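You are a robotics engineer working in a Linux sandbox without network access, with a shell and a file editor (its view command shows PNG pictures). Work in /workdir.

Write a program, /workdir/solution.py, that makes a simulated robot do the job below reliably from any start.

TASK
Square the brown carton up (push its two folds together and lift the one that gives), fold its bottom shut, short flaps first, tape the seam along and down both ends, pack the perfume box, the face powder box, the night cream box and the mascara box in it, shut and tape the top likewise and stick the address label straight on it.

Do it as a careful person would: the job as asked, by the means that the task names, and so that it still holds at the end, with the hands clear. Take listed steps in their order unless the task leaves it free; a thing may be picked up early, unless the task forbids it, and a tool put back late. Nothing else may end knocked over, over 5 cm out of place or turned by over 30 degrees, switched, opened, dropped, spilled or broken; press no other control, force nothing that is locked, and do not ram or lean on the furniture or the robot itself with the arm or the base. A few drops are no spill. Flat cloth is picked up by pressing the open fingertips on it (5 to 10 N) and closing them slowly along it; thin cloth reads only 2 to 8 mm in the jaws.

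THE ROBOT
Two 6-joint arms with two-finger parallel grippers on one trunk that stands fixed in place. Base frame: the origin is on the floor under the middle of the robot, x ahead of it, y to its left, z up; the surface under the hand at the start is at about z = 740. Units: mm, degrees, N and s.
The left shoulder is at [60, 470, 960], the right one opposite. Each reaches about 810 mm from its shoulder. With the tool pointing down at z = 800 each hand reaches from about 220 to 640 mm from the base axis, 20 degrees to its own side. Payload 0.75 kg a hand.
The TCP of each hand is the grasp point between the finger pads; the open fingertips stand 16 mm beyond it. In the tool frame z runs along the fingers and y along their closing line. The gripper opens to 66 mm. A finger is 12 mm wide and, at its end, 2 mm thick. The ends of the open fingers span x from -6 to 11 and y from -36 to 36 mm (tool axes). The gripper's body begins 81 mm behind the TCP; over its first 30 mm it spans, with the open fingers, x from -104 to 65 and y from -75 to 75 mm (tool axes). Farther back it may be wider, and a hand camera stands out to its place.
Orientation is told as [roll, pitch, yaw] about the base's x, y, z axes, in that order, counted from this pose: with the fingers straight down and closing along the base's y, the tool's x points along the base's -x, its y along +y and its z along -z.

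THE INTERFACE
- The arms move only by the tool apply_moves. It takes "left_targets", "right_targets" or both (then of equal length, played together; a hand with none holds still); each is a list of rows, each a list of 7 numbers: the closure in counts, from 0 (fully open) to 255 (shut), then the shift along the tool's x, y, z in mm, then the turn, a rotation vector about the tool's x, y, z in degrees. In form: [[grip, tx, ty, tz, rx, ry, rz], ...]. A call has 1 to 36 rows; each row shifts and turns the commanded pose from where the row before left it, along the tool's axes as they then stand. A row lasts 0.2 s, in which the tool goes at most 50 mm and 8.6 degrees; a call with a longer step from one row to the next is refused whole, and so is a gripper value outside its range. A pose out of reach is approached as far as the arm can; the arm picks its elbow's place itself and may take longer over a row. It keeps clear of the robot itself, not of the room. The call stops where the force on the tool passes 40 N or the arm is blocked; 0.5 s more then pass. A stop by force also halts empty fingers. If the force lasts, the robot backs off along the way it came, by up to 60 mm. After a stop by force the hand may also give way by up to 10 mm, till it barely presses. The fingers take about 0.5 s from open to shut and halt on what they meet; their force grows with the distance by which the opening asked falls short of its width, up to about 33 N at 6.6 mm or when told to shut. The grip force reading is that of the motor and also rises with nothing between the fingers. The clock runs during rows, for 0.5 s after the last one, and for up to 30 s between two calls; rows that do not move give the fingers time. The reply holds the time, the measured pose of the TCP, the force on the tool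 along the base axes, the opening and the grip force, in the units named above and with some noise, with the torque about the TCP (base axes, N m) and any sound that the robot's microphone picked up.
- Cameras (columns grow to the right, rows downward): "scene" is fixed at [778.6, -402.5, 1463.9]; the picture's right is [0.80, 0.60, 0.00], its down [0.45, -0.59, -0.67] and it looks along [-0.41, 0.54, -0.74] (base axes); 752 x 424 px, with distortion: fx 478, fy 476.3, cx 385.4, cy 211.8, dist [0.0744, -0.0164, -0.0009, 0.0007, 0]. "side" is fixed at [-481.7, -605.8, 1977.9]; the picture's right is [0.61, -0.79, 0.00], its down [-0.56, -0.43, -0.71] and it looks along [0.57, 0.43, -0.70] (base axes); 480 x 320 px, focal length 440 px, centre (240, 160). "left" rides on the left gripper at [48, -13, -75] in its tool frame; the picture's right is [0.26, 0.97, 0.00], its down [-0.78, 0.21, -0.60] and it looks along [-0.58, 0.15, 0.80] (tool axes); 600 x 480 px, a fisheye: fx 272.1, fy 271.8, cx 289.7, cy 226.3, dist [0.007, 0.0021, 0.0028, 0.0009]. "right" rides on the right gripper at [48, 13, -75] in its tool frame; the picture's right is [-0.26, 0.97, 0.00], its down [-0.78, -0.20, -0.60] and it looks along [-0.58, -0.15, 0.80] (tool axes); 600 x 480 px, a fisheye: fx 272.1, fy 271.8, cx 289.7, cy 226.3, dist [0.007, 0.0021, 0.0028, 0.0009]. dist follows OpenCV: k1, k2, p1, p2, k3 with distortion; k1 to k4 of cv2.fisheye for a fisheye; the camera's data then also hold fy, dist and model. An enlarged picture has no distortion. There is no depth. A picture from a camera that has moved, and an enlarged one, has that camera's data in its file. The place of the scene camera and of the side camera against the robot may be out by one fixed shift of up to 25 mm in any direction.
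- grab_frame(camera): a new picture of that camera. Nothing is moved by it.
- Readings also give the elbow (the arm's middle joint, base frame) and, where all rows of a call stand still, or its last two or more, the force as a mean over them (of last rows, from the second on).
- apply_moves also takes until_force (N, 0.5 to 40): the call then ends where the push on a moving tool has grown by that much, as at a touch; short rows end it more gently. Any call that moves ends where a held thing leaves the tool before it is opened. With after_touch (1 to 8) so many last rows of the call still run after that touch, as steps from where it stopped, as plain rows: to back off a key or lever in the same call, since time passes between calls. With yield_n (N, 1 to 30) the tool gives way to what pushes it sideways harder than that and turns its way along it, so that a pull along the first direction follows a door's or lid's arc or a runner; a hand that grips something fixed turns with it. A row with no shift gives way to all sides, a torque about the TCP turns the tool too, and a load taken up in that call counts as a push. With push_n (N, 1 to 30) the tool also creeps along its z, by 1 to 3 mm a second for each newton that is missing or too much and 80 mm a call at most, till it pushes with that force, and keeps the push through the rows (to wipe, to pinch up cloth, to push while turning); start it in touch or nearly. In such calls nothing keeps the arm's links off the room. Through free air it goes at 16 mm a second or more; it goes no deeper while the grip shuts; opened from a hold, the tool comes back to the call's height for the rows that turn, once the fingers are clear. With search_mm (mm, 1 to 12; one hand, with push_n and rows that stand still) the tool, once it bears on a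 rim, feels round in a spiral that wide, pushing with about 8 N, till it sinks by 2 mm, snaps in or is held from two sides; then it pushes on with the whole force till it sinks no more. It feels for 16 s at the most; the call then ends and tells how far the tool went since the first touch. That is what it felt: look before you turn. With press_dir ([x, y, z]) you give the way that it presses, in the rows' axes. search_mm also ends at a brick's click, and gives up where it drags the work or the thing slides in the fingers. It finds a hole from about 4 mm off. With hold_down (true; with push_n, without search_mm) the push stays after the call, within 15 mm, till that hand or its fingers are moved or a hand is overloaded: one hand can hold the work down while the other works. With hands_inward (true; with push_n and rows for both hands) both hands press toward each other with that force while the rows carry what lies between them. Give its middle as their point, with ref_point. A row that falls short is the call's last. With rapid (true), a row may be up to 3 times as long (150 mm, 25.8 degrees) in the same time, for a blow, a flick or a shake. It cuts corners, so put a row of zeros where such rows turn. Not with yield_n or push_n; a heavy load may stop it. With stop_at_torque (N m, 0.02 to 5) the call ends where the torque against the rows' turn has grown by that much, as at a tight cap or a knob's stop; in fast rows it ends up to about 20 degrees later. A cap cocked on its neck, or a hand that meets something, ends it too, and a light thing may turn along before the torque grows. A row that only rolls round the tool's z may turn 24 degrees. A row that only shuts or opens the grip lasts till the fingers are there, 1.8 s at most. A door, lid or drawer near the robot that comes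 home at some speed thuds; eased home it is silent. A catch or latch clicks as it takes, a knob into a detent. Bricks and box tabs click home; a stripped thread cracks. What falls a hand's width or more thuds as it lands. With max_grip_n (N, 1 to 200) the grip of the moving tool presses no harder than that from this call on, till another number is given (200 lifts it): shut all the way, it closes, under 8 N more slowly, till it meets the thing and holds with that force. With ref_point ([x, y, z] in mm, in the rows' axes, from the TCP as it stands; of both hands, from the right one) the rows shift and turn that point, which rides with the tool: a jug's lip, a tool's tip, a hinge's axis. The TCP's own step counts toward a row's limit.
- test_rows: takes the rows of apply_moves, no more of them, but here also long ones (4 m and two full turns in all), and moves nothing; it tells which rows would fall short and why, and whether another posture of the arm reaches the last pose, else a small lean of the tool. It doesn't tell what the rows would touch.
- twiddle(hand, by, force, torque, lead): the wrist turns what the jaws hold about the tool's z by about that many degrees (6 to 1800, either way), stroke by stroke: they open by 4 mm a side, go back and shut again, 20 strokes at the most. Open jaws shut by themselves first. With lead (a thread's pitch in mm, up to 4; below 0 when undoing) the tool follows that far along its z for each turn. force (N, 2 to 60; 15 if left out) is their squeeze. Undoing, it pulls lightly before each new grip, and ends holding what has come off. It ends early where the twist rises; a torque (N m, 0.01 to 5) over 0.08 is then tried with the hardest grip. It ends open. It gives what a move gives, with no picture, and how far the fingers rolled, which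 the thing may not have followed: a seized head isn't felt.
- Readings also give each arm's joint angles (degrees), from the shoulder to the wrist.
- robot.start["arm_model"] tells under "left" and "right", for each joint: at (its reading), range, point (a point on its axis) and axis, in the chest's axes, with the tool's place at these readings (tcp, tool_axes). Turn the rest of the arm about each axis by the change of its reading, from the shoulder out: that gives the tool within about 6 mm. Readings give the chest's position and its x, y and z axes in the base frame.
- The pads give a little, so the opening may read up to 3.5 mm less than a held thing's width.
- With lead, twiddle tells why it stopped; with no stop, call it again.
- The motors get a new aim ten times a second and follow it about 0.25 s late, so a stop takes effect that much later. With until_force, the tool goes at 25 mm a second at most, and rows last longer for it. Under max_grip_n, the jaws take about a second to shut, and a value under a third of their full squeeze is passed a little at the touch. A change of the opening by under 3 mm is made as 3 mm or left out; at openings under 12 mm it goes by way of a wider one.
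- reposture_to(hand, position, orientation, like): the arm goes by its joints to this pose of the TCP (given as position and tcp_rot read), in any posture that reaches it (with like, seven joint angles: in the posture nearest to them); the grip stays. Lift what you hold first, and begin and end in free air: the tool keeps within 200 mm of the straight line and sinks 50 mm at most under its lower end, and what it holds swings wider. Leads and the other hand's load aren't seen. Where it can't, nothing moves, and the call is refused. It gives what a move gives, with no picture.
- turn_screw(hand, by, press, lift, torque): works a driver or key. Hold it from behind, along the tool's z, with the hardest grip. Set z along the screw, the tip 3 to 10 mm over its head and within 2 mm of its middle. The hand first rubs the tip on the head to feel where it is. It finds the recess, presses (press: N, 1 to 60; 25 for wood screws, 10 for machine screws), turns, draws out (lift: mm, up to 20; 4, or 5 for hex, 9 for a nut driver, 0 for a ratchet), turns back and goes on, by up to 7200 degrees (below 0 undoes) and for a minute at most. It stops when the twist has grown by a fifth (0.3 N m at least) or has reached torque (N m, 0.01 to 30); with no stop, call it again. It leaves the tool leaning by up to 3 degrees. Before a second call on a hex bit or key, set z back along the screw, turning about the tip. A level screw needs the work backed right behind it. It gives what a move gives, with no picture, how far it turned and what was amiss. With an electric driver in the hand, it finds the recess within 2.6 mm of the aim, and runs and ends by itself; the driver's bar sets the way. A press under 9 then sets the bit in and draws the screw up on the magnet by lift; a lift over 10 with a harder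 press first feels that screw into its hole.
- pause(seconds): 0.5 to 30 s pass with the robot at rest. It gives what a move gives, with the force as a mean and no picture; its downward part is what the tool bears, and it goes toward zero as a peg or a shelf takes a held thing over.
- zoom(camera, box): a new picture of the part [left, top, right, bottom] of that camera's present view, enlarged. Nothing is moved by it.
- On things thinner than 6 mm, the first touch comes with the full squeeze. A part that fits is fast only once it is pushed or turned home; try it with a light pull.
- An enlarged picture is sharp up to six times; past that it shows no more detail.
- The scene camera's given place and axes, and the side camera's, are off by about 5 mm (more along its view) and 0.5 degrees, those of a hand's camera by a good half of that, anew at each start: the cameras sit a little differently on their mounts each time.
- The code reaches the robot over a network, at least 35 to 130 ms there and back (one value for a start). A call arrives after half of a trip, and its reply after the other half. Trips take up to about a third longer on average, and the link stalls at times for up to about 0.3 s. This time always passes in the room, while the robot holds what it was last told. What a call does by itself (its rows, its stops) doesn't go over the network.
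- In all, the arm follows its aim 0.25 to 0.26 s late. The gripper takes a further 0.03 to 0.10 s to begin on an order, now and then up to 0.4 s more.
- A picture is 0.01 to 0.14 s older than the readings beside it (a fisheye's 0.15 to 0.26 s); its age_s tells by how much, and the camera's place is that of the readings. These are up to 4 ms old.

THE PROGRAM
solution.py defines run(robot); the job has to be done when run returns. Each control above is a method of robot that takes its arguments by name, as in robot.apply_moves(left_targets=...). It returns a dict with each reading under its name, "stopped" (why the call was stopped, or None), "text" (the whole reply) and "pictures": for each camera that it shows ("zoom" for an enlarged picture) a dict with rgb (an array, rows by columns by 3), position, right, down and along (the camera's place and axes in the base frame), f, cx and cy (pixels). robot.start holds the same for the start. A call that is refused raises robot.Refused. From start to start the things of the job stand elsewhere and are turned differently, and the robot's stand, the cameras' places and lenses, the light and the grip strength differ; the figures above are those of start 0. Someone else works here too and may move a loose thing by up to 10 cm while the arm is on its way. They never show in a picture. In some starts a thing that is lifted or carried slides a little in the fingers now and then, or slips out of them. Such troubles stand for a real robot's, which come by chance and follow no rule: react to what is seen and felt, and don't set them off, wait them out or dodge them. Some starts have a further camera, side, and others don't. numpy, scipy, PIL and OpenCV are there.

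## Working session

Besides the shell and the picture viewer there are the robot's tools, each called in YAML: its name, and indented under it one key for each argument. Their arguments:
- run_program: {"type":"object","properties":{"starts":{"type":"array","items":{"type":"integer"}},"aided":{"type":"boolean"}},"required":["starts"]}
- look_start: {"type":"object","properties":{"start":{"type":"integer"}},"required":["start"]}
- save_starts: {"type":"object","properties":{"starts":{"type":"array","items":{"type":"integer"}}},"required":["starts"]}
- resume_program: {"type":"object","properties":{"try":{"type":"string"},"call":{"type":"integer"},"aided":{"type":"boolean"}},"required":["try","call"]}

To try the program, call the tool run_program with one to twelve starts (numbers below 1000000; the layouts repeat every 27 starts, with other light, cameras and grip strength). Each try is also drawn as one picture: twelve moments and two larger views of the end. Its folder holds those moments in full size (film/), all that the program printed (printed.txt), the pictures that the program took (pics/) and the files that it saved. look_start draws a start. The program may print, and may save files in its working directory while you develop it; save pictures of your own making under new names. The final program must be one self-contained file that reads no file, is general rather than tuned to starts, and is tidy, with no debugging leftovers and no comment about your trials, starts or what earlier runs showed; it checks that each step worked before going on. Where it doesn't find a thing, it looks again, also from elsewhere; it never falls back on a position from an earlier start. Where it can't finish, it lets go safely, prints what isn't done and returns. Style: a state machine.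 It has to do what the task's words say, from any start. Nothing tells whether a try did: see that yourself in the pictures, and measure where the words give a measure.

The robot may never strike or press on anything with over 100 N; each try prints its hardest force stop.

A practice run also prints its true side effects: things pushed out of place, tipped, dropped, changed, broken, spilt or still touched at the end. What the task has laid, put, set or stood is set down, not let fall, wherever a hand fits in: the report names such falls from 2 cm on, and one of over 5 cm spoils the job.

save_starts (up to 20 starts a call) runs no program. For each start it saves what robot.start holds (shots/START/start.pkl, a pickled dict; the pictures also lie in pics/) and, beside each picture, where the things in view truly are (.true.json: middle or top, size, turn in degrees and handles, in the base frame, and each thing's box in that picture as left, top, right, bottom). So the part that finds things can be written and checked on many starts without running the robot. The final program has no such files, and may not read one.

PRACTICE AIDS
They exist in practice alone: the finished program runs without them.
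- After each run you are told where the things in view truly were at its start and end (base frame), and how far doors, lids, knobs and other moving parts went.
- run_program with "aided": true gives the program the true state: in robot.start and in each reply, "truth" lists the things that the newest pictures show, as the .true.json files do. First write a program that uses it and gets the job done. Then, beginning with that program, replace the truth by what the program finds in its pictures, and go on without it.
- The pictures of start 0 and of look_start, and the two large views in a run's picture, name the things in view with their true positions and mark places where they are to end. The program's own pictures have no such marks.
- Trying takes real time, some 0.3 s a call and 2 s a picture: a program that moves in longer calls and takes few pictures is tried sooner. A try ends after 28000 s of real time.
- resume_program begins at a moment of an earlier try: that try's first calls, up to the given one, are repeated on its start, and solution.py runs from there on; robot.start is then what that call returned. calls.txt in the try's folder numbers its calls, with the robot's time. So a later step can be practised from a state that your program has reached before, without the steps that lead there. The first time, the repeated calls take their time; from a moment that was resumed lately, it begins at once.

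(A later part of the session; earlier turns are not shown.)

```bash
cd /workdir; cat dev/p_5ways.py dev/p_5yplan.py
```

```text
# ---------------------------------------------------------------- the hands' ways

TIP, CORNER = vec(4, 0, 16), vec(-1, 0, 16)      # of the fingertips, in the tool's frame
OPEN, SHUT = 0, 255
RIGHT, FAR, LEFT, NEAR = ALL_FLAPS = range(4)
ON_FLAPS, ON_BOTTOM = 116.0, 47.4      # height of the carton's middle as it stands on the one or the other
LID = LONG_HINGE + CARD      # from the middle up to the face of the shut flaps


def leaning(azimuth, lean):
    """The direction downward that leans so far toward an azimuth."""
    return rot(azimuth * EZ) @ vec(sind(lean), 0, -cosd(lean))


def touch(point, z, x=-EZ, tip=TIP):
    """The tool with its fingertip at a point and its fingers along z."""
    return Pose(point, tool_axes(z, x)) @ Pose(-vec(tip))


def stepped(keys, n):
    """Rows of numbers that go from key to key, in n steps each."""
    return [vec(a) + (vec(b) - vec(a)) * (i + 1) / n for a, b in zip(keys, keys[1:]) for i in range(n)]


def box_grip(box, lean, shift=None):
    """The tool's pose on a box, in the frame of its foot; fingers that lean toward its x take a long box by its near end."""
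    shift = -np.ptp(box.size[:2]) * min(lean / 60, 0.52) if shift is None else shift
    return Pose((shift, 0, box.size[2] / 2 + 4), rot(-lean * EY) @ TOOL_DOWN) @ Pose((-4, 0, -10))


def box_grips(box):
    """The grips on a box, the plainest first."""
    spare = np.ptp(box.size[:2])
    return [box_grip(box, lean) for lean in (0, 15, 28, 36, 42, 48)] + [box_grip(box, 0, end * spare) for end in (-0.5, 0.5) if spare]


def spun(grip, turn):
    return Pose(R=rot(turn * EZ)) @ grip


def nudging(arm, box, side, turn, swing):
    """Shut fingers that turn a box by pushing on the end of one of its four sides, in the frame of its foot, and where that leaves it."""
    along, out = np.roll(box.size[:2], side) / 2
    end, heading = np.sign(turn) * (along - 8), bearing(arm, box.place) + swing
    pivot = -(along ** 2 + out ** 2) / 3.5 / end * EX
    hands = []
    for angle in np.linspace(0, turn, 5):
        frame = box.foot @ Pose(R=rot(90 * side * EZ)) @ Pose().turned(angle * EZ, pivot)
        behind = max(-frame.R[:, 1] @ rot(heading * EZ) @ EX, 0)      # there the finger's back meets the upper edge
        point = frame @ vec(end, -out - (4 + 11 * behind if angle else 12), box.size[2] - 10)
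        lean = np.interp(distance(arm, point), (600, 680, 700, 725), (10, 32, 40, 49))
        hands.append(box.foot.inv() @ touch(point, leaning(heading, lean)))
    return from_above(hands[0], 45) + hands[1:] + [hands[-1].shifted(30 * EZ)], box.at((*frame.p[:2], box.place[2] + 0.8 * turn))


def distance(arm, point):
    """How far a point is from the arm's shoulder, seen from above."""
    return np.linalg.norm(point[:2] - arm.points[1][:2])


def bearing(arm, point):
    """The direction from the arm's shoulder to a point."""
    return np.degrees(np.arctan2(point[1] - arm.points[1][1], point[0] - arm.points[1][0]))


def from_above(pose, height=60.0):
    return [pose.shifted(height * EZ), pose]


def off_the_table(hand):
    """The hand's pose, raised if its fingertips would press on the table."""
    return hand.shifted(max(TABLE - swept([hand], 20)[:, 2].min(), 0) * EZ)


def head_on(pose, *backs):
    return [pose.back(d) for d in backs] + [pose]


def drag_offset(arm, start, end):
    return vec(-26, 97, 0) if arm.side > 0 else -100 * rot(bearing(arm, (start + end) / 2) * EZ) @ EX


def dragging(arm, start, end, offset, lean):
    """A fingertip on the flat carton, this far off its middle at half way, as that goes from one place to another."""
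    middle = lying((start + end) / 2, TABLE + 10)
    spot = middle.p + offset
    n = int(max(np.linalg.norm((end - start)[:2]) / 12, abs(end[2] - start[2]) / 6)) + 1
    return [touch(lying(x, TABLE + 10) @ (middle.inv() @ spot), leaning(bearing(arm, spot), lean))
            for x in [start] + stepped([start, end], n)]


def drag_slack(arm, start, end):
    return min(map(arm.slack, dragging(arm, start, end, drag_offset(arm, start, end), 13))) - 10


FOLD_JAWS = 12.0      # with one finger on the table, the other then meets the right fold at its hinge
FOLD_TIPS = vec(CORNER, (4, FOLD_JAWS / 2 + 2, 16))
SQUARING = [(2, 16, 0, 23, 35), (8, 16, 0, 23, 35), (16, 15, 0.5, 23, 35), (30, 13.5, 2, 27, 35), (45, 10.5, 3.5, 38, 36),
            (60, 8, 4, 40, 39), (75, 6, 4.5, 40, 42), (90, 4, 5.5, 42, 44), (104, 2.5, 7, 45, 46)]
"""Shear, push along and down, lean of the left and of the right hand."""
OVERBENDING = [(104, 2, 7, 0), (120, 1, 7, 0), (137, 0, 6, 0), (137, 0, 6, 0), (118, 0, 2, 0), (100, 0, 0, 10), (90, 0, 0, 40)]
"""Shear, push along and down, and how far the finger is off the carton."""


def squaring(key, rests=(4.3, 9.2), folds=(170, -170)):
    """Both hands at the flat carton, as the right one lifts its fold; they began at these heights and places."""
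    shear, _, _, lean_left, lean_right = key
    lifted = (rot(-shear * EX) - rot(-2 * EX)) @ vec(0, -WIDTH, 0)
    return (touch((0, folds[0], rests[0] + 10 * (sind(lean_left) - sind(23))), leaning(-90, lean_left), -EZ, FOLD_TIPS[0]),
            touch((0, folds[1], rests[1]) + lifted, leaning(90, lean_right), -EX, FOLD_TIPS[1]))


def overbending(key, fold=170):
    """The left hand on the upper wall of the lying carton, whose left fold is at this place."""
    shear, _, _, off = key
    return touch((0, fold - 150 - WIDTH * cosd(shear), 8 + WIDTH * sind(shear) + off), leaning(-90, 32), tip=vec(10, 0, 16))


def round_the_top(fold=170):
    """The left hand from its fold to above the upper wall."""
    below = [touch((0, fold + y, z), leaning(-90, 45), tip=CORNER) for y, z in ((12, 16), (52, 100), (60, 170))]
    return below + [overbending((104, 0, 0, 25), fold)]


def flap_frame(which, angle):
    """An upper flap in the carton's frame: x along its hinge, y inward, z from the hinge to the free edge."""
    turn = rot(90 * which * EZ)
    return Pose(turn @ vec(0, -(WIDTH, LENGTH)[which % 2] / 2, (LONG_HINGE, SHORT_HINGE)[which % 2]), turn @ rot(-angle * EX))


def flap_grip(which, angle, along=-70.0, lean=50.0, reach=50.0):
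    """The tool's pose with a long flap between its fingers."""
    return flap_frame(which, angle) @ Pose((along, -1.7, reach), tool_axes(leaning(0, lean), -EZ))


CREASED, SPRUNG = 33.0, 14.0      # a short flap is first bent this far, and springs back to here
TRAPPING, AJAR = 65.0, 32.0      # a long flap keeps both short ones level at this angle, and springs back to here
HALF_OPEN = 47.0      # a flap that has been folded down springs back to here


def creasing(which, angle, shear=90.0):
    """The left hand on a short flap, leaning from its own side."""
    side = 1 if which == NEAR else -1
    return flap_grip(which, angle, 10 * side, 13 * side, 56).turned((shear - 90) * EZ, flap_frame(which, 0).p)


def on_flap(which, angle, along, reach, off):
    """A point off an upper flap's outer face."""
    return flap_frame(which, angle) @ vec(along, -CARD - off, reach)


def into_flap(which, angle, newtons):
    return newtons * flap_frame(which, angle).R[:, 1]


FOLDING = [(CREASED, 5), (50, 4.5), (68, 3.5), (90, 2.5), (104, 2.5), (92, 1.5)]      # a short flap's angle and the push it takes


def held_wall(shear):
    """From the middle of the sheared carton to where it would be if it were square, its right wall staying put."""
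    return Pose(WIDTH / 2 * (EY - vec(cosd(shear), sind(shear), 0)))


def lifting_grip(angle=0.0, lean=45.0):
    """The right hand on the flap by which it stands the carton up."""
    return flap_grip(RIGHT, angle, -35, lean, 56)


def lifting(arm, place, shear, angle=0.0):
    """That grip on the lying carton and the way to it, at a lean that keeps the wrist ahead of the trunk."""
    middle = lying_middle(lying(place), shear)
    for lean in (45, 53, 61):
        grip = held_wall(shear) @ lifting_grip(angle, lean)
        before = (middle @ grip).shifted(43 * middle.R[:, 2])
        if before.back(arm.lengths[2]).p[0] > 130:
            break
    return grip, from_above(before, 50) + from_above(middle @ grip, 130)[::-1]


def on_far_flap(angle, off=0.0, back=0.0):
    """The left hand, open along the seam, with its far finger on the far flap; it may be moved back along the seam."""
    point = on_flap(FAR, angle, 15, 52, off)
    return touch(point - (back + 33 + 2 * sind(min(angle, 90))) * EX, leaning(-90, 8), -EY)


def on_near_flap(angle, off=0.0):
    point = on_flap(NEAR, angle, -15, np.interp(angle, (50, 90), (52, 43)), off + 3.5)
    return touch(point, leaning(0, 50))


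def on_left_flap(angle, off=0.0):
    """The left hand, shut, on the left flap or beside it; a flap that leans out meets the fingers with its edge."""
    point = on_flap(LEFT, angle, 20, 52, 2 - min(angle, 0) / 5)
    return touch(point + off * EY, leaning(-115, 38))


def straddling(angle=90.0, along=50.0):
    """The right hand, open, as it pushes the right flap down and lands with a finger on each long flap."""
    point = on_flap(RIGHT, angle, along, 52, 0)
    return touch(point + 18 * EY, leaning(58, 48))


def beside_seam():
    """The right hand, open, on the right flap and out of the gun's way."""
    return touch((10, -59, LID), leaning(84, 58))


def tongs(arm, off=0.0, along=-57.0):
    """A hand, half open, with both fingertips on a long wall; at this corner it stays higher than the feeder as the carton tips."""
    return touch((along, arm.side * (WIDTH / 2 + CARD + off), 33), -arm.side * EY)


GUN_GRIP = Pose((47, 0, -11), TOOL_DOWN)      # in the gun's frame
ROLLER, ROLLER_RADIUS, ROLL_RIM = vec(234.2, -32.8, 0), 12.5, vec(120, 80.5, -26)
GUN_LOAD = 0.33, GUN_GRIP.inv() @ vec(132, 12, 0)
ENDS = LENGTH / 2 + CARD + ROLLER_RADIUS      # the roller's middle as it runs on an end wall
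TOP = LID + ROLLER_RADIUS      # and on the shut flaps


def slipped(x):
    """The hand's pose on the gun after that has shifted and turned in the fingers."""
    return GUN_GRIP @ Pose().turned(x[3:], (4, 0, -11)).shifted(x[:3])


def gun_at(s, z, tilt, swing=2.0):
    """The gun in the carton's frame, its roller on the seam's line and its handle raised by the tilt.

    At the near end it is swung a little, which keeps the forearm's roll off its stop."""
    axes = np.stack([-vec(cosd(tilt), 0, sind(tilt)), vec(-sind(tilt), 0, cosd(tilt)), EY], 1)
    return Pose((s, 0, z), rot(np.interp(s, (-ENDS - 14, -ENDS, -55), (-swing - 3, -swing, 0)) * EZ) @ axes) @ Pose(-ROLLER)


def gun_rising(gun, slide):
    """The gun as it is rolled up over the rim of its tape, which keeps its weight off the fingers."""
    drawn = vec(max((gun @ (250 * EY))[0] - 465, 0), slide, 0)      # to where the arm can lift it
    return [(gun @ Pose().turned(-80 * t * EX, ROLL_RIM)).shifted(-t * drawn) for t in np.linspace(0, 1, 19)]


def gun_aloft(gun):
    """The gun upright and nose down, above the place where it lay."""
    hand = lying(place_of(gun)) @ gun_at(0, 0, 50) @ GUN_GRIP
    return Pose((*np.minimum((gun @ GUN_GRIP.p)[:2], (400, 350)), TABLE + 370), hand.R) @ GUN_GRIP.inv()


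LEG = 45.0      # of tape down each end
AGAINST_THE_END = [(-ENDS, LID - LEG, 80, newtons, 0) for newtons in (4, 7, 7)]
UP_THE_END = [(-ENDS, LID - 39, 80, 7, 2), (-ENDS, LID - 26, 80, 7, 2.5), (-ENDS, LID - 11, 80, 7, 3)]
ONTO_THE_LID = [(-ENDS, LID + 2, 80, 2, 3), (-ENDS + 2, LID + 20, 80, 0, 3), (-98, LID + 18, 80, 1, 1), (-94, TOP, 80, 2, -4),
                (-82, TOP, 80, 2, -6)]
ALONG_THE_SEAM = [(s, TOP, tilt, 2, -6) for s, tilt in ((-60, 78), (-35, 74), (-10, 67), (15, 58), (40, 49), (60, 41), (78, 32), (95, 24))]
OVER_THE_EDGE = [(99, TOP, 22, 2, 0), (ENDS + 4, TOP, 20, 1, 0), (ENDS + 3, LID - 9, 20, 0, -1.5)]
CUTTING = [(ENDS, LID - LEG, 20, -2, 0), (ENDS + 2, LID - LEG + 3, 45, -2, 0), (ENDS + 8, LID - LEG + 6, 62, -2, 0),
           (ENDS + 40, LID - LEG + 14, 62, 0, 0)]
"""The roller's place along the seam and its height, the gun's tilt, and the roller's push along the seam and upward."""
TAPING = [(-ENDS - 14, LID + 40, 80), (-ENDS - 14, LID - LEG, 80)] + [
    key[:3] for key in AGAINST_THE_END + UP_THE_END + ONTO_THE_LID + ALONG_THE_SEAM + OVER_THE_EDGE + CUTTING]


def tipping(share):
    """The carton's middle, from where it stood on its flaps to where it lies on its far end."""
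    return Pose((0, 0, np.interp(share, (0, 0.25, 0.75, 1), (ON_FLAPS, 160, 160, LENGTH / 2 + CARD))),
                rot(np.interp(share, (0.15, 0.85), (0, 90)) * EY))


def righting(share):
    """The middle of the carton, now with its open end up, from where it lay on one end to where it stands."""
    return Pose((0, 0, np.interp(share, (0, 0.2, 0.6, 0.8, 1), (LENGTH / 2 + CARD, 130, 125, 75, ON_BOTTOM + 2))),
                rot(np.interp(share, (0.15, 0.85), (-90, 0)) * EY))


def righting_grip(angle=0.0, lean=45.0):
    """The left hand on the flap by which it sets the carton on its bottom."""
    return flap_grip(LEFT, angle, -55, lean, 54) @ Pose(R=rot(180 * EZ))


def spreading(angle, off=0.0):
    """The right hand, shut, inside the right flap."""
    point = on_flap(RIGHT, angle, 0, 52, -CARD - 3 - off)
    return touch(point, leaning(15, 42))


SPREAD, WIDE = -75.0, -37.0      # the long flaps are bent out this far, and spring back to here
FLOOR = 2 * CARD - ON_BOTTOM
PACKING = {"perfume box": (-34, 0, 14), "face powder box": (45, 14, 0), "night cream box": (45, 14, 0), "mascara box": (-34, 0, 14)}
"""Where along the seam each box's pile is; the hand's lean and its shift along the box."""


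def packing_grip(box, turn=0.0):
    _, lean, shift = PACKING[box.name]
    return spun(box_grip(box, lean, shift), turn)


LABEL_PLACE = Pose((0, -FLAP / 2, LID), rot(180 * EZ))      # in the carton's frame


def label_grip(lean, azimuth=0.0, roll=1, height=0.0):
    """The right hand with the label's free edge between its fingertips, in the label's frame."""
    return touch((9, 0, height), leaning(180 + azimuth, 90 - lean), roll * rot(azimuth * EZ) @ EY)


def labelling(grip):
    """The right hand as it comes down with the label in this grip, lays its far edge on and slides off it."""
    hands = [LABEL_PLACE @ grip.turned(-27 * EY, 9 * EX).shifted(height * EZ) for height in (60, 28, 5)]
    return hands + [hands[-1].back(50)]


def on_label(along, height, swing):
    """The left hand with both fingertips on the label."""
    return LABEL_PLACE @ touch((along, 0, height), leaning(swing, 15), EZ)


# ---------------------------------------------------------------- sharing out the table

def station_work(left, right):
    """Each hand's poses at the station, in its frame, and the balls of the carton and the gun as they move there."""
    poses, things = {left: [], right: []}, []
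    for middle, wide in ((Pose(ON_FLAPS * EZ), 0), (Pose(ON_BOTTOM * EZ), WIDE)):
        guns = [middle @ gun_at(*key) for key in TAPING[::2] + TAPING[-4:]]
        poses[left] += [gun @ GUN_GRIP for gun in guns]
        poses[left] += [middle @ p for p in (creasing(FAR, 0), on_far_flap(SPRUNG, 25), on_far_flap(108), on_left_flap(wide, 25), on_left_flap(90))]
        poses[right] += [middle @ p for p in (on_near_flap(0, 25), on_near_flap(108), straddling(), beside_seam(),
                                              flap_grip(RIGHT, wide, lean=60), flap_grip(RIGHT, TRAPPING, lean=60))]
        things += carton_blocks(middle, up=(2 * wide, 0, 2 * wide, 0), down=(90 * bool(wide),) * 4)
        things += [block for gun in guns for block in gun_blocks(gun)]
    poses[left] += [tipping(0) @ tongs(left, 15), righting(1) @ righting_grip(SPREAD)]
    poses[right] += [tipping(0) @ tongs(right, 15), tipping(0) @ lifting_grip(), righting(1) @ spreading(0), righting(1) @ spreading(SPREAD)]
    return poses, balls_of(things)


def turning_work(left, right):
    """The same for turning the carton over."""
    shares = np.linspace(0.5, 1, 5)
    poses = {arm: [tipping(share) @ tongs(arm, 15) for share in shares] for arm in (left, right)}
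    poses[left].append(righting(0) @ righting_grip())
    return poses, balls_of([block for share in shares for block in carton_blocks(tipping(share), up=(90,) * 4)])


def squaring_work(left, right):
    """The same for squaring the carton and taking it up, in the frame of the flat carton."""
    poses = dict(zip((left, right), map(list, zip(*[squaring(key, folds=(178, -178)) for key in SQUARING]))))
    poses[left] += round_the_top()
    poses[right] += [lying_middle(Pose((x, 0, 0)), 90) @ lifting_grip() for x in (-45, 0)]
    rising = [block for shear in (*range(10, 50, 4), 135) for block in flat_carton(Pose(-8 * EY), shear)]
    return poses, balls_of(flat_carton(Pose()) + rising)


class Work:
    """What a piece of work sweeps, to be tried at several places."""

    def __init__(self, poses, balls):
        self.poses = poses
        self.balls = thinned(np.vstack([balls] + [swept(p, 30) for p in poses.values()]))

    def at(self, place):
        return placed(lying(place), self.balls)

    def slack(self, place):
        frame = lying(place)
        return min(arm.slack(frame @ pose) for arm, poses in self.poses.items() for pose in poses)


class Plan:
    """Where the carton is squared, where it is packed, how it gets there and where the boxes wait."""

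    def __init__(self, rig, room, edge, flat, gun):
        self.rig, self.room, self.edge = rig, room, edge
        packing, opening_up, turning = (Work(*work(*rig.arms)) for work in (station_work, squaring_work, turning_work))
        self.station = self.best(product(range(375, 490, 10), range(30, 200, 15), range(14, 33, 2)), (395, 90, 24),
                                 lambda x: self.station_margins(x, packing))
        self.square = self.best(product(range(400, 550, 10), range(-15, 155, 15), range(-20, 21, 5)), (490, 40, 0),
                                lambda x: self.square_margins(x, opening_up))
        self.turning = self.best(product(range(400, 520, 10), range(0, 150, 15), range(0, 31, 6)), self.station,
                                 lambda x: self.turning_margins(x, turning))
        self.open_carton = Group(carton_blocks(lying(self.station, TABLE + ON_BOTTOM), up=(WIDE, 0, WIDE, 0)))
        legs = self.drag_legs(flat)
        hands = [hand for arm in rig.arms for leg in legs for hand in dragging(arm, *leg, drag_offset(arm, *leg), 13)]
        self.busy = np.vstack([packing.at(self.station), opening_up.at(self.square), turning.at(self.turning),
                               self.gun_sweep(gun, self.slide(gun)), *map(self.drag_sweep, legs), swept(hands)])
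        self.busy = self.busy[self.busy[:, 2] - self.busy[:, 3] < TABLE + 70]

    @staticmethod
    def best(places, liked, margins):
        """The place whose least margin is greatest, and that lies near the one liked."""
        def cost(x):
            return 0.04 * np.linalg.norm((vec(x) - liked) * (1, 1, 3))

        best, worth = None, -np.inf
        for place in sorted(places, key=cost):
            least = 15.0
            for margin in margins(vec(place)):
                least = min(least, margin)
                if least - cost(place) <= worth:
                    break
            else:
                best, worth = vec(place), least - cost(place)
        print("   best", best, vec(list(margins(best))).round(), Room.worst)  # DEV
        return best

    def station_margins(self, place, packing):
        left = self.rig.left
        near, far = (lying(place, TABLE + z) @ gun_at(*key[:3]) @ GUN_GRIP for z, key in ((ON_BOTTOM, AGAINST_THE_END[0]), (ON_FLAPS, CUTTING[0])))
        yield place[0] - self.edge - 55
        yield 540 - np.hypot(*left.wrist(far)[:2]) - 0.2 * (105 - place[1])      # farther out the shoulder does not lift the gun
        yield max([3 * (172 - q[3] % 360 + min(left.offset[3], 0)) for q in left.postures(near) if q[4] > 0] + [-99])
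        yield packing.slack(place) - 5
        yield self.room.free(packing.at(place))

    def square_margins(self, place, work):
        yield place[0] - self.edge - 95
        yield work.slack(place) - 20
        yield 3 * drag_slack(self.rig.right, place, place)
        yield self.room.free(work.at(place))
        yield 15 if self.rig.right.entries(dense(lifting(self.rig.right, place, 85)[1])) else -30

    def turning_margins(self, place, work):
        yield place[0] - self.edge - 110
        yield work.slack(place) - 10
        yield self.room.free(work.at(place))

    def slide(self, gun):
        """How far the gun has to be drawn away from the wall as it is raised."""
        return next((s for s in range(60, 220, 20) if gap(self.room.blocks["wall"], self.gun_sweep(gun, s)) > 20), 220)

    @staticmethod
    def gun_sweep(gun, slide):
        poses = gun_rising(gun, slide)
        poses = poses[::3] + sample(poses[-1], [gun_aloft(gun)], 40, 15)
        return np.vstack([swept([p @ GUN_GRIP for p in poses], 66)] + [balls_of(gun_blocks(p)) for p in poses])

    @staticmethod
    def drag_sweep(stops):
        rim = shell(-116, 116, -172, 172, 10, 10, 15)
        rim = rim[(np.abs(rim[:, :2]) > (115, 171)).any(1)]
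        return np.vstack([placed(lying(x), rim) for a, b in zip(stops, stops[1:])
                          for x in stepped([a, b], int(np.abs((b - a) * (1, 1, 3)).max() / 12) + 1)])

    def drag_legs(self, flat):
        """The legs by which the flat carton gets to where it is squared; it takes both hands to turn it."""
        goal = vec(*self.square[:2], flat[2] + wrap(self.square[2] - flat[2]))

        def legs(way):
            stops = [flat] + [stop for a, b in zip(way, way[1:]) for stop in stepped([a, b], int(abs(b[2] - a[2]) / 60) + 1)]
            return list(zip(stops, stops[1:]))

        def worth(way):
            reach = [drag_slack(arm, a, b) for a, b in legs(way) if abs(b[2] - a[2]) > 1 for arm in self.rig.arms]
            return (min(self.room.free(self.drag_sweep(way), ("table", "carton")), 12) - 100 * (min(reach + [0]) < 0)
                    - 0.02 * np.linalg.norm(np.diff(way, axis=0)[:, :2], axis=1).sum() - 0.3 * len(way))

        places = product(np.arange(self.edge + 70, 560, 20), range(-80, 171, 25))
        best = max([[flat, goal]] + [[flat, vec(*p, flat[2]), vec(*p, goal[2]), goal] for p in places], key=worth)
        print("   drag way", best[1], round(worth(best)))  # DEV
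        return legs(best)

    def grip_room(self, arm, box):
        """By how much the arm's best grip on a box is within its reach and clear of other things."""
        def room(hand):
            least = min(arm.slack(hand) - 14, self.room.free(swept(head_on(hand, 25), box.jaws), (box.name, "table", "carton")) - 2)
            return least if any(abs(q[4]) > STRETCHED + 3 and abs(q[5]) < 168 for q in arm.postures(hand)) else min(least, -20)

        return max(room(box.foot @ spun(*way)) for way in product(box_grips(box), box.turns))

    def pushes(self, arm, box):
        """The pushes after which the arm has more room to grip a box, the best first."""
        pushes = [nudging(arm, box, side, share * box.period, swing) for share in (0.4, -0.4, 0.25, -0.25, 0.1, -0.1)
                  for side in range(4) for swing in (0, 15, -15, 28, -28)]
        pushes = [(path, pushed) for path, pushed in pushes if pushed.foot.gap(box.foot)[0] < 55
                  and self.standing_room(pushed) > min(self.standing_room(box), 0) - 2]
        gains = vec([self.grip_room(arm, pushed) for _, pushed in pushes]) - self.grip_room(arm, box)
        Plan.tried = pushes; print("   room", self.grip_room(arm, box), "gains", np.sort(gains.round())[::-5])  # DEV
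        return [pushes[i][0] for i in np.argsort(-gains, kind="stable") if gains[i] > 3]

    def hand_room(self, box, grip, *things):
        """How much room the left hand has for this grip on a box, with these things in place of the carton."""
        hand = box.foot @ grip
        balls = swept(head_on(hand, 45), box.jaws)
        bent = max([q[4] - 10 for q in self.rig.left.postures(hand) if abs(q[5]) < 160] + [-99])
        return min(bent, self.rig.left.slack(hand) - 15, self.room.free(balls, (box.name, "table", "carton")),
                   *[gap(thing, balls) - 8 for thing in things])

    def packing_room(self, box):
        return max(self.hand_room(box, packing_grip(box, turn), self.open_carton) for turn in box.turns)

    def standing_room(self, box):
        """By how much a box keeps off the table's edge and off other things."""
        return min(corners([box])[:, 0].min() - self.edge, self.room.free(balls_of([box]), (box.name, "table", "carton")))

    def waiting_room(self, box, *grips):
        """By how much a box keeps out of the work, and leaves room to pack it and for these other grips."""
        yield self.rig.left.slack(box.foot @ box_grip(box, 0)) - 25
        yield gap(box, self.busy)
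        yield self.standing_room(box) - 7
        yield self.packing_room(box)
        yield from (self.hand_room(box, grip) for grip in grips)

    def waiting_place(self, box, grip):
        places = [(x, y, bearing(self.rig.left, (x, y)) + turn)
                  for x, y, turn in product(range(250, 660, 15), range(120, 640, 15), (0, -40, 40, -80, 80))]
        return box.at(self.best(places, (330, 450, 0), lambda x: self.waiting_room(box.at(x), grip)))
```

```bash
cd /workdir; cat dev/p_1cam.py dev/p_2room.py dev/p_4scout.py
```

```text
# ---------------------------------------------------------------- cameras

class View:
    """A picture with its fisheye lens and the place it was taken from."""

    def __init__(self, picture):
        self.rgb = picture["rgb"]
        u, _, vt = np.linalg.svd(vec([picture[k] for k in ("right", "down", "along")]).T)
        self.pose = Pose(picture["position"], u @ vt)
        self.f, self.centre, self.dist = vec(picture["f"], picture["fy"]), vec(picture["cx"], picture["cy"]), picture["dist"]

    def project(self, points, pose=None):
        x, y, z = np.moveaxis((pose or self.pose).inv() @ points, -1, 0)
        r = np.hypot(x, y) + 1e-9
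        t = np.arctan2(r, z)
        k, s = self.dist, t * t
        scale = t * (1 + s * (k[0] + s * (k[1] + s * (k[2] + s * k[3])))) / r
        return np.stack([x * scale, y * scale], -1) * self.f + self.centre

    def pick(self, image, pixels):
        """The image's values at these pixels."""
        p = np.asarray(pixels, np.float32)
        grid = p.reshape(-1, p.shape[-2] if p.ndim > 1 else 1, 2)
        return cv2.remap(image, grid, None, cv2.INTER_LINEAR).reshape(p.shape[:-1] + image.shape[2:])


# ---------------------------------------------------------------- keeping clear

def shell(x0, x1, y0, y1, z0, z1, pitch=22.0):
    """Points all over the faces of a block, as balls of no size."""
    axes = [np.linspace(a, b, int(np.ceil((b - a) / pitch)) + 1) for a, b in ((x0, x1), (y0, y1), (z0, z1))]
    grid = np.stack(np.meshgrid(*axes, indexing="ij"), -1).reshape(-1, 3)
    grid = grid[((grid == grid.min(0)) | (grid == grid.max(0))).any(1)]
    return np.c_[grid, np.zeros(len(grid))]


PALM = np.vstack([shell(-24, 28, -75, 75, -111, -77), shell(20, 68, -28, 28, -98, -72),
                  shell(-104, -44, -22, 22, -152, -105), shell(-44, -20, -22, 22, -105, -85),
                  [[0, 0, -135, 32], [0, 0, -165, 32], [0, 0, -200, 38]]])


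def fingers(width):
    """Balls along both fingers at this opening."""
    balls = []
    for t in np.linspace(0, 1, 5):
        for x in (-1 - 24 * t, 4, 10 + 20 * t):
            for y in (width / 2, width / 2 + 2 + 26 * t):
                balls += [[x, y, 16 - 76 * t, 0], [x, -y, 16 - 76 * t, 0]]
    return vec(balls)


class Block:
    """A box in the room: its middle pose and its size."""

    def __init__(self, pose, size):
        self.pose, self.size = pose, vec(size)

    def distance(self, points):
        d = np.abs((points - self.pose.p) @ self.pose.R) - self.size / 2
        return np.linalg.norm(np.maximum(d, 0), axis=-1) + np.minimum(d.max(-1), 0)


class Group:
    """Blocks taken as one thing."""

    def __init__(self, blocks):
        self.blocks = blocks

    def distance(self, points):
        return np.min([block.distance(points) for block in self.blocks], 0)


def placed(pose, balls):
    return np.c_[pose @ balls[:, :3], balls[:, 3]]


def balls_of(blocks):
    return np.vstack([placed(b.pose, shell(*np.outer(b.size, (-0.5, 0.5)).ravel())) for b in blocks])


def swept(poses, width=0.0):
    """Balls of the hand at all these poses."""
    hand = np.vstack([PALM, fingers(width)])
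    return np.vstack([placed(pose, hand) for pose in poses])


def thinned(balls, pitch=12.0):
    return balls[np.unique(np.round(balls / pitch), axis=0, return_index=True)[1]]


def gap(thing, balls):
    return (thing.distance(balls[:, :3]) - balls[:, 3]).min()


PARK = vec(0, -20, 100, 0, 80, 0)      # joint angles at which an arm is out of the way


class Room:
    """What the arms have to keep clear of, and ways round it."""

    def __init__(self, rig):
        self.rig = rig
        self.blocks = {"table": Block(Pose((700, 0, TABLE - 50)), (1000, 3000, 100)),
                       "deck": Block(Pose((-122, 0, 738)), (600, 3000, 200))}
        self.carried = {arm: np.zeros((0, 4)) for arm in rig.arms}
        self.leeway = 4      # by so much a hand may cut into the padding round things
        self.random = np.random.default_rng(0)

    def body(self, arm, q, width=None):
        """The arm, its hand and what it carries, as balls (x, y, z, radius)."""
        pose, joints, _ = arm.chain(q)
        width = (66 if arm.grip < 200 else arm.width) if width is None else width
        hand = np.vstack([PALM, fingers(width), self.carried[arm]])
        t = np.linspace(0, 1, 8)[:, None]
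        links = np.vstack([joints[1] + (joints[2] - joints[1]) * t[4:], joints[2] + (joints[4] - joints[2]) * t])
        return np.vstack([placed(pose, hand), np.c_[links, np.full(len(links), 36.0)]])

    def gaps(self, arm, q, width=None, other=None, but=()):
        """The distance from the arm at these joint angles to each thing, and to the balls of the other arm."""
        balls = self.body(arm, q, width)
        gaps = {name: gap(block, balls) for name, block in self.blocks.items() if name not in but}
        if other is not None:
            gaps["other arm"] = (cdist(balls[:, :3], other[:, :3]) - balls[:, 3:] - other[:, 3]).min() - 8
        return gaps

    def free(self, balls, but=("table",)):
        """The least distance from these balls to a thing."""
        Room.worst = min((gap(block, balls), name) for name, block in self.blocks.items() if name not in but)[1]  # DEV
        return min(gap(block, balls) for name, block in self.blocks.items() if name not in but)

    def partner(self, arm):
        other = self.rig.right if arm is self.rig.left else self.rig.left
        return self.body(other, other.q_goal)

    def clearance(self, arm, qs, width=None, other=None, but=()):
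        return min(min(self.gaps(arm, q, width, other, but).values()) for q in qs)

    def route(self, arm, goal, width=None, margin=30.0):
        """Joint angles to pass on a free way to the goal."""
        other, start = self.partner(arm), arm.q_goal
        ends = [self.gaps(arm, q, width, other) for q in (start, goal)]
        steepest = max(abs(arm.fk(q).R[2, 2]) for q in (start, goal)) + 0.3

        def free(q):
            if arm.laden and (abs(q[4]) < STRETCHED + 1 or abs(arm.fk(q).R[2, 2]) > steepest):
                return False
            away = [np.abs(q - end).max() for end in (start, goal)]
            gaps = self.gaps(arm, q, width, other)
            wide_berth = min(gaps.values()) - 40 if len(self.carried[arm]) else gaps["other arm"]
            if abs(q[4]) < STRETCHED + 2 and wide_berth < 110 and away[0] > 15:      # a change of posture would be refused
                return False
            return all(d >= min(margin, *(e[name] - 4 + 0.4 * a for e, a in zip(ends, away))) for name, d in gaps.items())

        def joined(a, b):
            n = int(np.abs((b - a) * (1, 1, 1, 0.5, 0.5, 0.3)).sum() / 2.5) + 2
            return all(free(a + t * (b - a)) for t in self.random.permutation(np.linspace(0, 1, n)))

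        if len(self.carried[arm]):      # a straight line tilts the load least
            line = arm.follow(dense([arm.fk(start), arm.fk(goal)], 20), start)
            if line is not None and np.abs(line[-1] - goal).max() < 5 and np.abs(line[:, 4]).min() > STRETCHED and all(map(free, line)):
                return [*line[4:-2:4], goal]
        if joined(start, goal):
            return [goal]
        trees = [[start]], [[goal]]
        for attempt in range(3000):
            spread = vec(20, 25, 25, 30, 30, 30) * min(self.random.uniform(0.3, 1.6), 0.3 + attempt / 60)
            a, b = self.random.permutation([start, goal, PARK] if attempt > 100 else [start, goal])[:2]
            q = a + self.random.random() * (b - a) + spread * self.random.normal(size=6)
            q = np.clip(q, arm.limits[:, 0] + 8, arm.limits[:, 1] - 8)
            tcp = arm.fk(q).p
            if not (150 < tcp[0] < 680 and tcp[2] < 1300 and abs(q[0]) < 85 and free(q)):
                continue
            links = []
            for tree in trees:
                near = sorted(tree, key=lambda way: np.abs(way[-1] - q).sum())[:3]
                links.append(next((way for way in near if joined(way[-1], q)), None))
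            if links[0] and links[1]:
                print("   route", arm.name, attempt) if attempt > 150 else 0  # DEV
                return links[0][1:] + [q] + links[1][::-1]
            for tree, way in zip(trees, links):
                if way:
                    tree.append(way + [q])
        raise Trouble("no free way for the %s arm" % arm.name)

    def travel(self, arm, q, grip=None):
        """Take the arm to these joint angles without touching anything."""
        for tries_left in (2, 1, 0):
            try:
                for stop in self.route(arm, q, None if grip is None else 66):
                    self.rig.swing(arm, stop, grip)
                return
            except Stopped as why:
                print("travel", arm.name, why, arm.q, stop)  # DEV
                if not tries_left:
                    raise

    def choose(self, arm, paths, width=None, but=(), enough=15.0):
        """Of several paths, the first that is clear enough, or the clearest: (its number, joint angles, clearance)."""
        best = None
        for rank, ways in enumerate(paths):
            for qs in arm.courses(ways):
                room = self.clearance(arm, qs, width, None, but)
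                flip = (qs[0, 4] < 0) * (14 if len(self.carried[arm]) and arm.q_goal[4] > 0 else 2)
                score = min(room, enough) - 0.3 * rank - 0.004 * np.abs(qs[0] - arm.q_goal).sum() - flip
                if best is None or score > best[0]:
                    best = score, rank, qs, room
            if best and best[3] > enough - 0.3 * rank:
                break
        if best is None:
            raise Trouble("the %s arm has no posture for its way" % arm.name)
        return best[1:]

    def enter(self, arm, paths, grip, but=("carton", "table")):
        """Go to the beginning of the best of these paths; returns its number."""
        rank, qs, room = self.choose(arm, paths, None if grip is None else 66 * (1 - grip / 255), but)
        print("   enter", arm.name, rank, qs[0].round(), qs[-1].round(), round(room))  # DEV
        if room < -self.leeway:
            raise Trouble("no room for the %s hand" % arm.name)
        self.travel(arm, qs[0], grip)
        return rank


# ---------------------------------------------------------------- finding things

BOXES = {"perfume box": ("purple", vec(80, 46, 34)), "night cream box": ("blue", vec(50, 50, 36)),
         "face powder box": ("pink", vec(54, 54, 24)), "mascara box": ("grey", vec(85, 24, 22))}
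LABEL, LABEL_Z = vec(40, 60, 0.2), TABLE + 75.5      # its x points off the feeder
ON_FLAT = TABLE + 11      # the top of the flat carton
GUN_Z = TABLE + 29      # the gun's frame: at its handle, x toward the nose, z up as it lies
AREA = vec(200, -560), vec(640, 1280)      # the part of the table that is mapped: corner and extent
SURVEY = [(30, 60, 150), (30, 120, 120), (45, 90, -30), (45, 120, -30), (15, 150, -90),      # tilt, azimuth, roll
          (30, 150, -150), (30, -150, 180), (45, 180, 30)]
BESIDE = [(400, 320, 20, 150), (570, 320, 20, 150), (460, 500, 20, -150), (430, 580, 10, 180, -80), (620, 580, 15, 180, -80)]
MISFIT = vec(1, 0.7, 0.8, 2, 1.2, 4, 2, 2, 2, 0.25, 0.25, 0.25)      # usual size of joint offsets and camera skew


def find_flat(sight):
    """The flat carton in a single picture: (x, y, yaw), the edges found and the share of them that agrees."""
    points = level(*AREA, 6.0, TABLE + 8)
    guess, _ = scan(sight.shows("card", points) - sight.shows("table", points), AREA[0], 6.0, (230, 340), ring=25)

    def shape(x):
        return flat_carton(lying(x, TABLE + x[3]) @ Pose(R=rot((x[4], x[5], 0))))

    x, share, _ = fit([sight], shape, np.r_[guess, 0, 0, 0], (20, 20, 8, 15, 4, 4), "card", (20, 12, 6, 3))
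    return x[:3], Match(sight, shape(x), "card", 3), share


def turn_to_slit(sights, place):
    """Of the two ways round of the flat carton, the one whose dark slits the pictures show."""
    line = vec([(x, 30, 8) for x in (-105, -90, -75, -60, 60, 75, 90, 105)])
    across = line[:, None] + np.arange(-5, 6)[:, None] * EY

    def darkness(yaw):
        shades = [s.pick(s.tone, s.project(lying((*place[:2], yaw)) @ across))[..., 2] for s in sights]
        return np.median([np.ptp(shade, axis=1) for shade in shades])

    return vec(*place[:2], wrap(max((place[2], place[2] + 180), key=darkness)))


def search_carton(sights, shape, guess):
    """The numbers for a shape of the carton, moved and turned to where the pictures show card and no table."""
    x = vec(guess)
    points = lying(x).inv() @ balls_of(shape(x))[::3, :3]

    def worth(place):
        there = lying(place) @ points
        return sum(np.mean(s.shows("card", there) - 4 * s.shows("table", there)) for s in sights)

    for pitch in (24.0, 8.0, 3.0):
        x[:3] = max((x[:3] + vec(step) * (pitch, pitch, pitch / 3) for step in product(range(-5, 6), repeat=3)
                     if pitch > 20 or np.abs(step).max() < 3), key=worth)
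    return x


def calibrate(arms, sights):
    """Find the arms' joint offsets and camera skews from pictures of the flat carton.

    Returns the carton's place and, for each picture, the share of its outline that agrees."""
    places, matches, _ = zip(*[find_flat(s) for s in sights])
    yaws = vec(places)[:, 2]
    middle = min(yaws, key=lambda yaw: np.abs(wrap(yaws - yaw, 180)).sum())
    place = vec(*np.median(places, 0)[:2], middle)
    same_way = np.abs(wrap(yaws - middle)) < 90

    def settle(p):
        for arm, misfit in zip(arms, p[3:].reshape(2, 12) * MISFIT):
            arm.offset, arm.skew = np.split(misfit, 2)
        for s in sights:
            s.place()
        return [corners(flat_carton(lying(place + p[:3] + (0, 0, turn)))) for turn in (180, 0)]

    def residuals(p, scale):
        ways = settle(p)
        return np.concatenate([softened(m.misses(ways[int(way)]), scale) / 2.5 for m, way in zip(matches, same_way)] + [p[3:]])

    p = np.zeros(27)
    for scale in (3.0, 1.5, 1.0):
        p = least_squares(residuals, p, args=(scale,), max_nfev=15).x
        settle(p)
        place, p[:3] = turn_to_slit(sights, place + p[:3]), 0
        shape, same_way = flat_carton(lying(place)), np.ones(len(sights), bool)
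        matches = [Match(s, shape, "card", 3) for s in sights]
    return place, vec([np.sum(np.abs(m.misses(corners(shape))) < 1.5) / (len(m.a) + m.doubts + 10) for m in matches])


def table_ends(sights):
    """The x of the table's near edge and the y of its left end."""
    floor = level(*AREA, 4.0, TABLE)
    bare = solid(sights, floor, 2) == 0
    near = np.percentile(bare[:, np.abs(floor[0, :, 1]) < 400].argmax(0), 25)
    left = np.percentile(bare[int(near) + 5:int(near) + 80, ::-1].argmax(1), 15)
    return AREA[0][0] + 4 * near, floor[0, -1, 1] - 4 * left


def wall_beyond(end):
    return Block(Pose((500, end + 115, 1000)), (2000, 200, 1000))


class Clutter:
    """All else on the table: what no picture could see through."""

    PITCH, LOW = 8.0, 112.0

    def __init__(self, sights, known, edge, end):
        floor = level(*AREA, self.PITCH, TABLE)
        taken = (solid(sights, floor, 2) > 0) & (floor[..., 0] > edge + 12) & (floor[..., 1] < end - 12)
        for block in known:
            taken &= block.distance(floor * (1, 1, 0) + (0, 0, block.pose.p[2])) > 6 + 0.4 * block.size[2]
        taken, height = binary_opening(taken, np.ones((2, 2))), np.zeros(taken.shape)
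        for z in np.arange(8, self.LOW + 1, 8):
            taken &= solid(sights, floor + z * EZ, 2) > 0
            height[taken] = z + 4
        for i in range(1, len(height)):      # what is taller, like the poster, leans back
            height[i, taken[i]] = np.maximum(height[i - 1] + 1.95 * self.PITCH, 80)[taken[i]]
        self.pose = Pose((TABLE + self.PITCH) * EZ)
        filled = height[..., None] > np.arange(0, 400, self.PITCH)
        self.field = np.float32(distance_transform_edt(~filled) - distance_transform_edt(filled) - 0.5) * self.PITCH

    def distance(self, points):
        cells = (points - (*AREA[0], TABLE)) / self.PITCH
        beyond = np.linalg.norm(cells - np.clip(cells, 0, vec(self.field.shape) - 1), axis=-1)
        return map_coordinates(self.field, np.moveaxis(cells, -1, 0), order=1, mode="nearest") + beyond * self.PITCH


class Box(Block):
    """One of the boxes to be packed, at a place (x, y, yaw) on the table or the flat carton; it may lie on its side."""

    def __init__(self, name, place=(0, 0, 0), z=TABLE, tipped=False):
        self.name, self.place, self.z, self.tipped = name, vec(place), z, tipped
        self.foot, self.ground = lying(place, z), "table" if z == TABLE else "card"
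        self.colour, size = BOXES[name]
        size = size[[0, 2, 1]] if tipped else size
        self.period = 90 if size[0] == size[1] else 180      # the turn after which it looks the same
        self.turns, self.jaws = range(0, 360, self.period), min(size[1] + 18, 66)
        super().__init__(lying(place, z + size[2] / 2), size)

    def at(self, place, z=TABLE):
        return Box(self.name, place, z, self.tipped)

    def fitted(self, sights):
        """The box where the pictures show it, and the share of its outline that agrees."""
        place, share, _ = fit(sights, lambda x: [self.at(x, self.z)], self.place, (10, 10, 15),
                              "not " + self.ground, (9, 5, 3), 4.0, self.ground)
        return self.at(place, self.z), share

    def found(self, sights, others, area):
        """The same after a search of this area, leaving out the other things; the share is less for what does not stand free."""
        points = level(*area, 3.0, self.pose.p[2])
        votes = np.mean([s.shows(self.colour, points) for s in sights], 0)
        body, above = (solid(sights, p) * solid(sights, p, 1, self.ground) for p in (points, points + (self.size[2] / 2 + 32) * EZ))
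        for block in others:
            body *= block.distance(points * (1, 1, 0) + (0, 0, block.pose.p[2])) > 4
        score, best = body * (1 - above) * (0.3 + np.minimum(2 * votes, 1)), (self, 0.0)
        for _ in range(3):
            guess = self.at(scan(np.float32(score), area[0], 3.0, self.size[:2])[0], self.z)
            box, share = max((guess.at(guess.place + (0, 0, turn), self.z).fitted(sights) for turn in (0, 30, -30)), key=lambda fit: fit[1])
            inside, round_it = box.distance(points) < 0, np.abs(box.distance(points) - 15) < 7
            share *= min(1.2 * body[inside].sum() / (inside.sum() + 1), 1) * (1 - body[round_it].sum() / (round_it.sum() + 1)) ** 2
            if votes[inside].sum() > 0.1 * inside.sum() and share > best[1]:
                best = box, share
            if best[1] > 0.75:
                break
            score[guess.distance(points) < 5] = 0
        return best


def fit_label(sights, guess, z=LABEL_Z, reaches=(8, 5, 3)):
    return fit(sights, lambda x: [Block(lying(x, z), LABEL)], guess, (8, 8, 10), "white", reaches, 3.0, "not white")


def feeder_blocks(label):
    return [Block(lying(label, TABLE + 38) @ Pose((-66, 0, 0)), (110, 120, 76)), Block(lying(label, LABEL_Z), LABEL + (4, 4, 10))]


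def find_label(sights, area):
    """Search the pictures for the label that hangs over the feeder's edge."""
    points = level(*area, 3.0, LABEL_Z)
    white, above, below = (np.mean([s.shows("white", points + z * EZ) for s in sights], 0) for z in (0, 45, -45))
    score = np.float32((white - np.maximum(above, below)) * solid(sights, points))
    best = None, 0.0
    for _ in range(6):
        guess, _ = scan(score, area[0], 3.0, LABEL[:2])
        score[Block(lying(guess, LABEL_Z), LABEL).distance(points) < 15] = 0
        place, share, _ = fit_label(sights, guess)
        for way in (place, place + (0, 0, 180)):
            body = feeder_blocks(way)[0].pose @ level((-40, -45), (81, 91), 10.0, 10)
            if solid(sights, body, 2).mean() > 0.9 and share > best[1]:
                best = way, share
    return best


def gun_reds(pose):
    """The red parts of the tape gun: its rounded handle and the hub of its roll."""
    handle = [Block(pose @ Pose((4, 0, 0)), (128, *section)) for section in ((21.5, 23), (17, 31), (10, 34))]
    return handle + [Block(pose @ Pose((127, 27.2, 25), rot(a * EZ)), (75.6, 15, 0.5)) for a in np.arange(0, 180, 22.5)]


def gun_blocks(pose):
    return [Block(pose @ Pose((4, 0, -6)), (130, 24, 46)), Block(pose @ Pose((127, 27, 0)), (108, 108, 58)),
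            Block(pose @ Pose((205, -10, 0), rot(-45 * EZ)), (100, 45, 58))]


def fit_gun(sights, guess, reaches=(10, 6, 3)):
    return fit(sights, lambda x: gun_reds(lying(x, GUN_Z)), guess, (10, 10, 6), "red", reaches, 4.0, "not red")


def find_gun(sights, area):
    """Search the pictures for the red hub, then for the handle beside it."""
    def redness(points):
        votes = vec([s.shows("red", points) for s in sights]).sum(0)
        return np.float32(votes / (votes + 0.5 + 3 * sum(s.shows("table", points) for s in sights)))

    hub, _ = scan(redness(level(*area, 4.0, GUN_Z + 25)), area[0], 4.0, (64, 64), (0,))
    places = [place_of(lying((*hub[:2], yaw)) @ Pose((-127, -27, 0))) for yaw in range(0, 360, 3)]
    handle = level((-55, -6), (115, 13), 6.0, 5)
    return fit_gun(sights, max(places, key=lambda x: redness(lying(x, GUN_Z) @ handle).mean()))[:2]


class Scout:
    """Takes the hand cameras to where they see."""

    def __init__(self, rig, room):
        self.rig, self.room = rig, room

    def shot(self, arm):
        self.rig.note(self.rig.robot.pause(seconds=0.5))
        return Sight(self.rig.robot.grab_frame(camera=arm.name)["pictures"][arm.name], arm)

    @staticmethod
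    def looking(arm, target, distance, tilt, azimuth, roll):
        """The tool pose whose camera looks at the target past the fingertips; angles count toward the arm's own side."""
        away = rot(arm.side * azimuth * EZ) @ vec(sind(tilt), 0, cosd(tilt))
        back = rot(arm.side * roll * EZ) @ ((arm.points[1] - target) * (1, 1, 0))
        return Pose(target + distance * away, tool_axes(-away, x=back) @ rot(16 * EY)) @ Pose((-48, 13 * arm.side, 75))

    def look(self, arm, target, distance, tilt, azimuth, roll=0):
        """A picture of the target from about there, as a list; it is empty if the arm cannot get there."""
        other = self.room.partner(arm)
        for lean, swing, spin in sorted(product((0, 12, -12, 24), (0, 20, -20, 45, -45), (0, 30, -30, 70, -70)),
                                        key=lambda change: np.abs(change) @ (2, 1.5, 1)):
            hand = self.looking(arm, vec(target), distance, tilt + lean, azimuth + swing, roll + spin)
            for q in arm.postures(hand) if hand.back(arm.lengths[2]).p[0] > 160 else ():      # nearer, the wrist would meet the trunk
                if 20 < q[4] < 120 and q[1] < 56 and np.abs(q[[3, 5]]).max() < 165 and self.room.clearance(arm, [q], 66, other) > 25:
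                    try:
                        self.room.travel(arm, q, 0)
                    except Trouble:
                        return []
                    return [self.shot(arm)]
        return []

    def look_round(self, arms, target, views, distance=300):
        """Pictures of the target by these arms, one after the other, each of which ends parked."""
        sights = []
        self.park(*arms)
        for arm in arms:
            for view in views:
                sights += self.look(arm, target, distance, *view)
            self.park(arm)
        if not sights:
            raise Trouble("no camera gets to where it should look")
        return sights

    def park(self, *arms):
        for arm in arms:
            if np.abs(arm.q_goal - PARK).max() > 5:
                self.room.travel(arm, PARK)

    def survey(self):
        """Pictures from all round the flat carton, and of the table to both sides."""
        self.park(*self.rig.arms)
        round_carton, beside, middle = [], [], None
        for arm in self.rig.arms:
            for x, y, *view in BESIDE[:5 if arm.side > 0 else 3]:
                beside += self.look(arm, (x, y * arm.side, TABLE), 340, *view)
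            for x, y in ((440, 60), (520, 0), (400, 200)) if middle is None else ():
                found = [find_flat(s) for s in self.look(arm, (x, y * arm.side, TABLE), 340, 25, 110)]
                if found and found[0][2] > 0.6:
                    middle = vec(*found[0][0][:2], TABLE)
                    break
            if middle is None:
                raise Trouble("the flat carton is not to be seen")
            for view in SURVEY:
                round_carton += self.look(arm, middle, 285, *view)
            self.park(arm)
        return round_carton, beside
```

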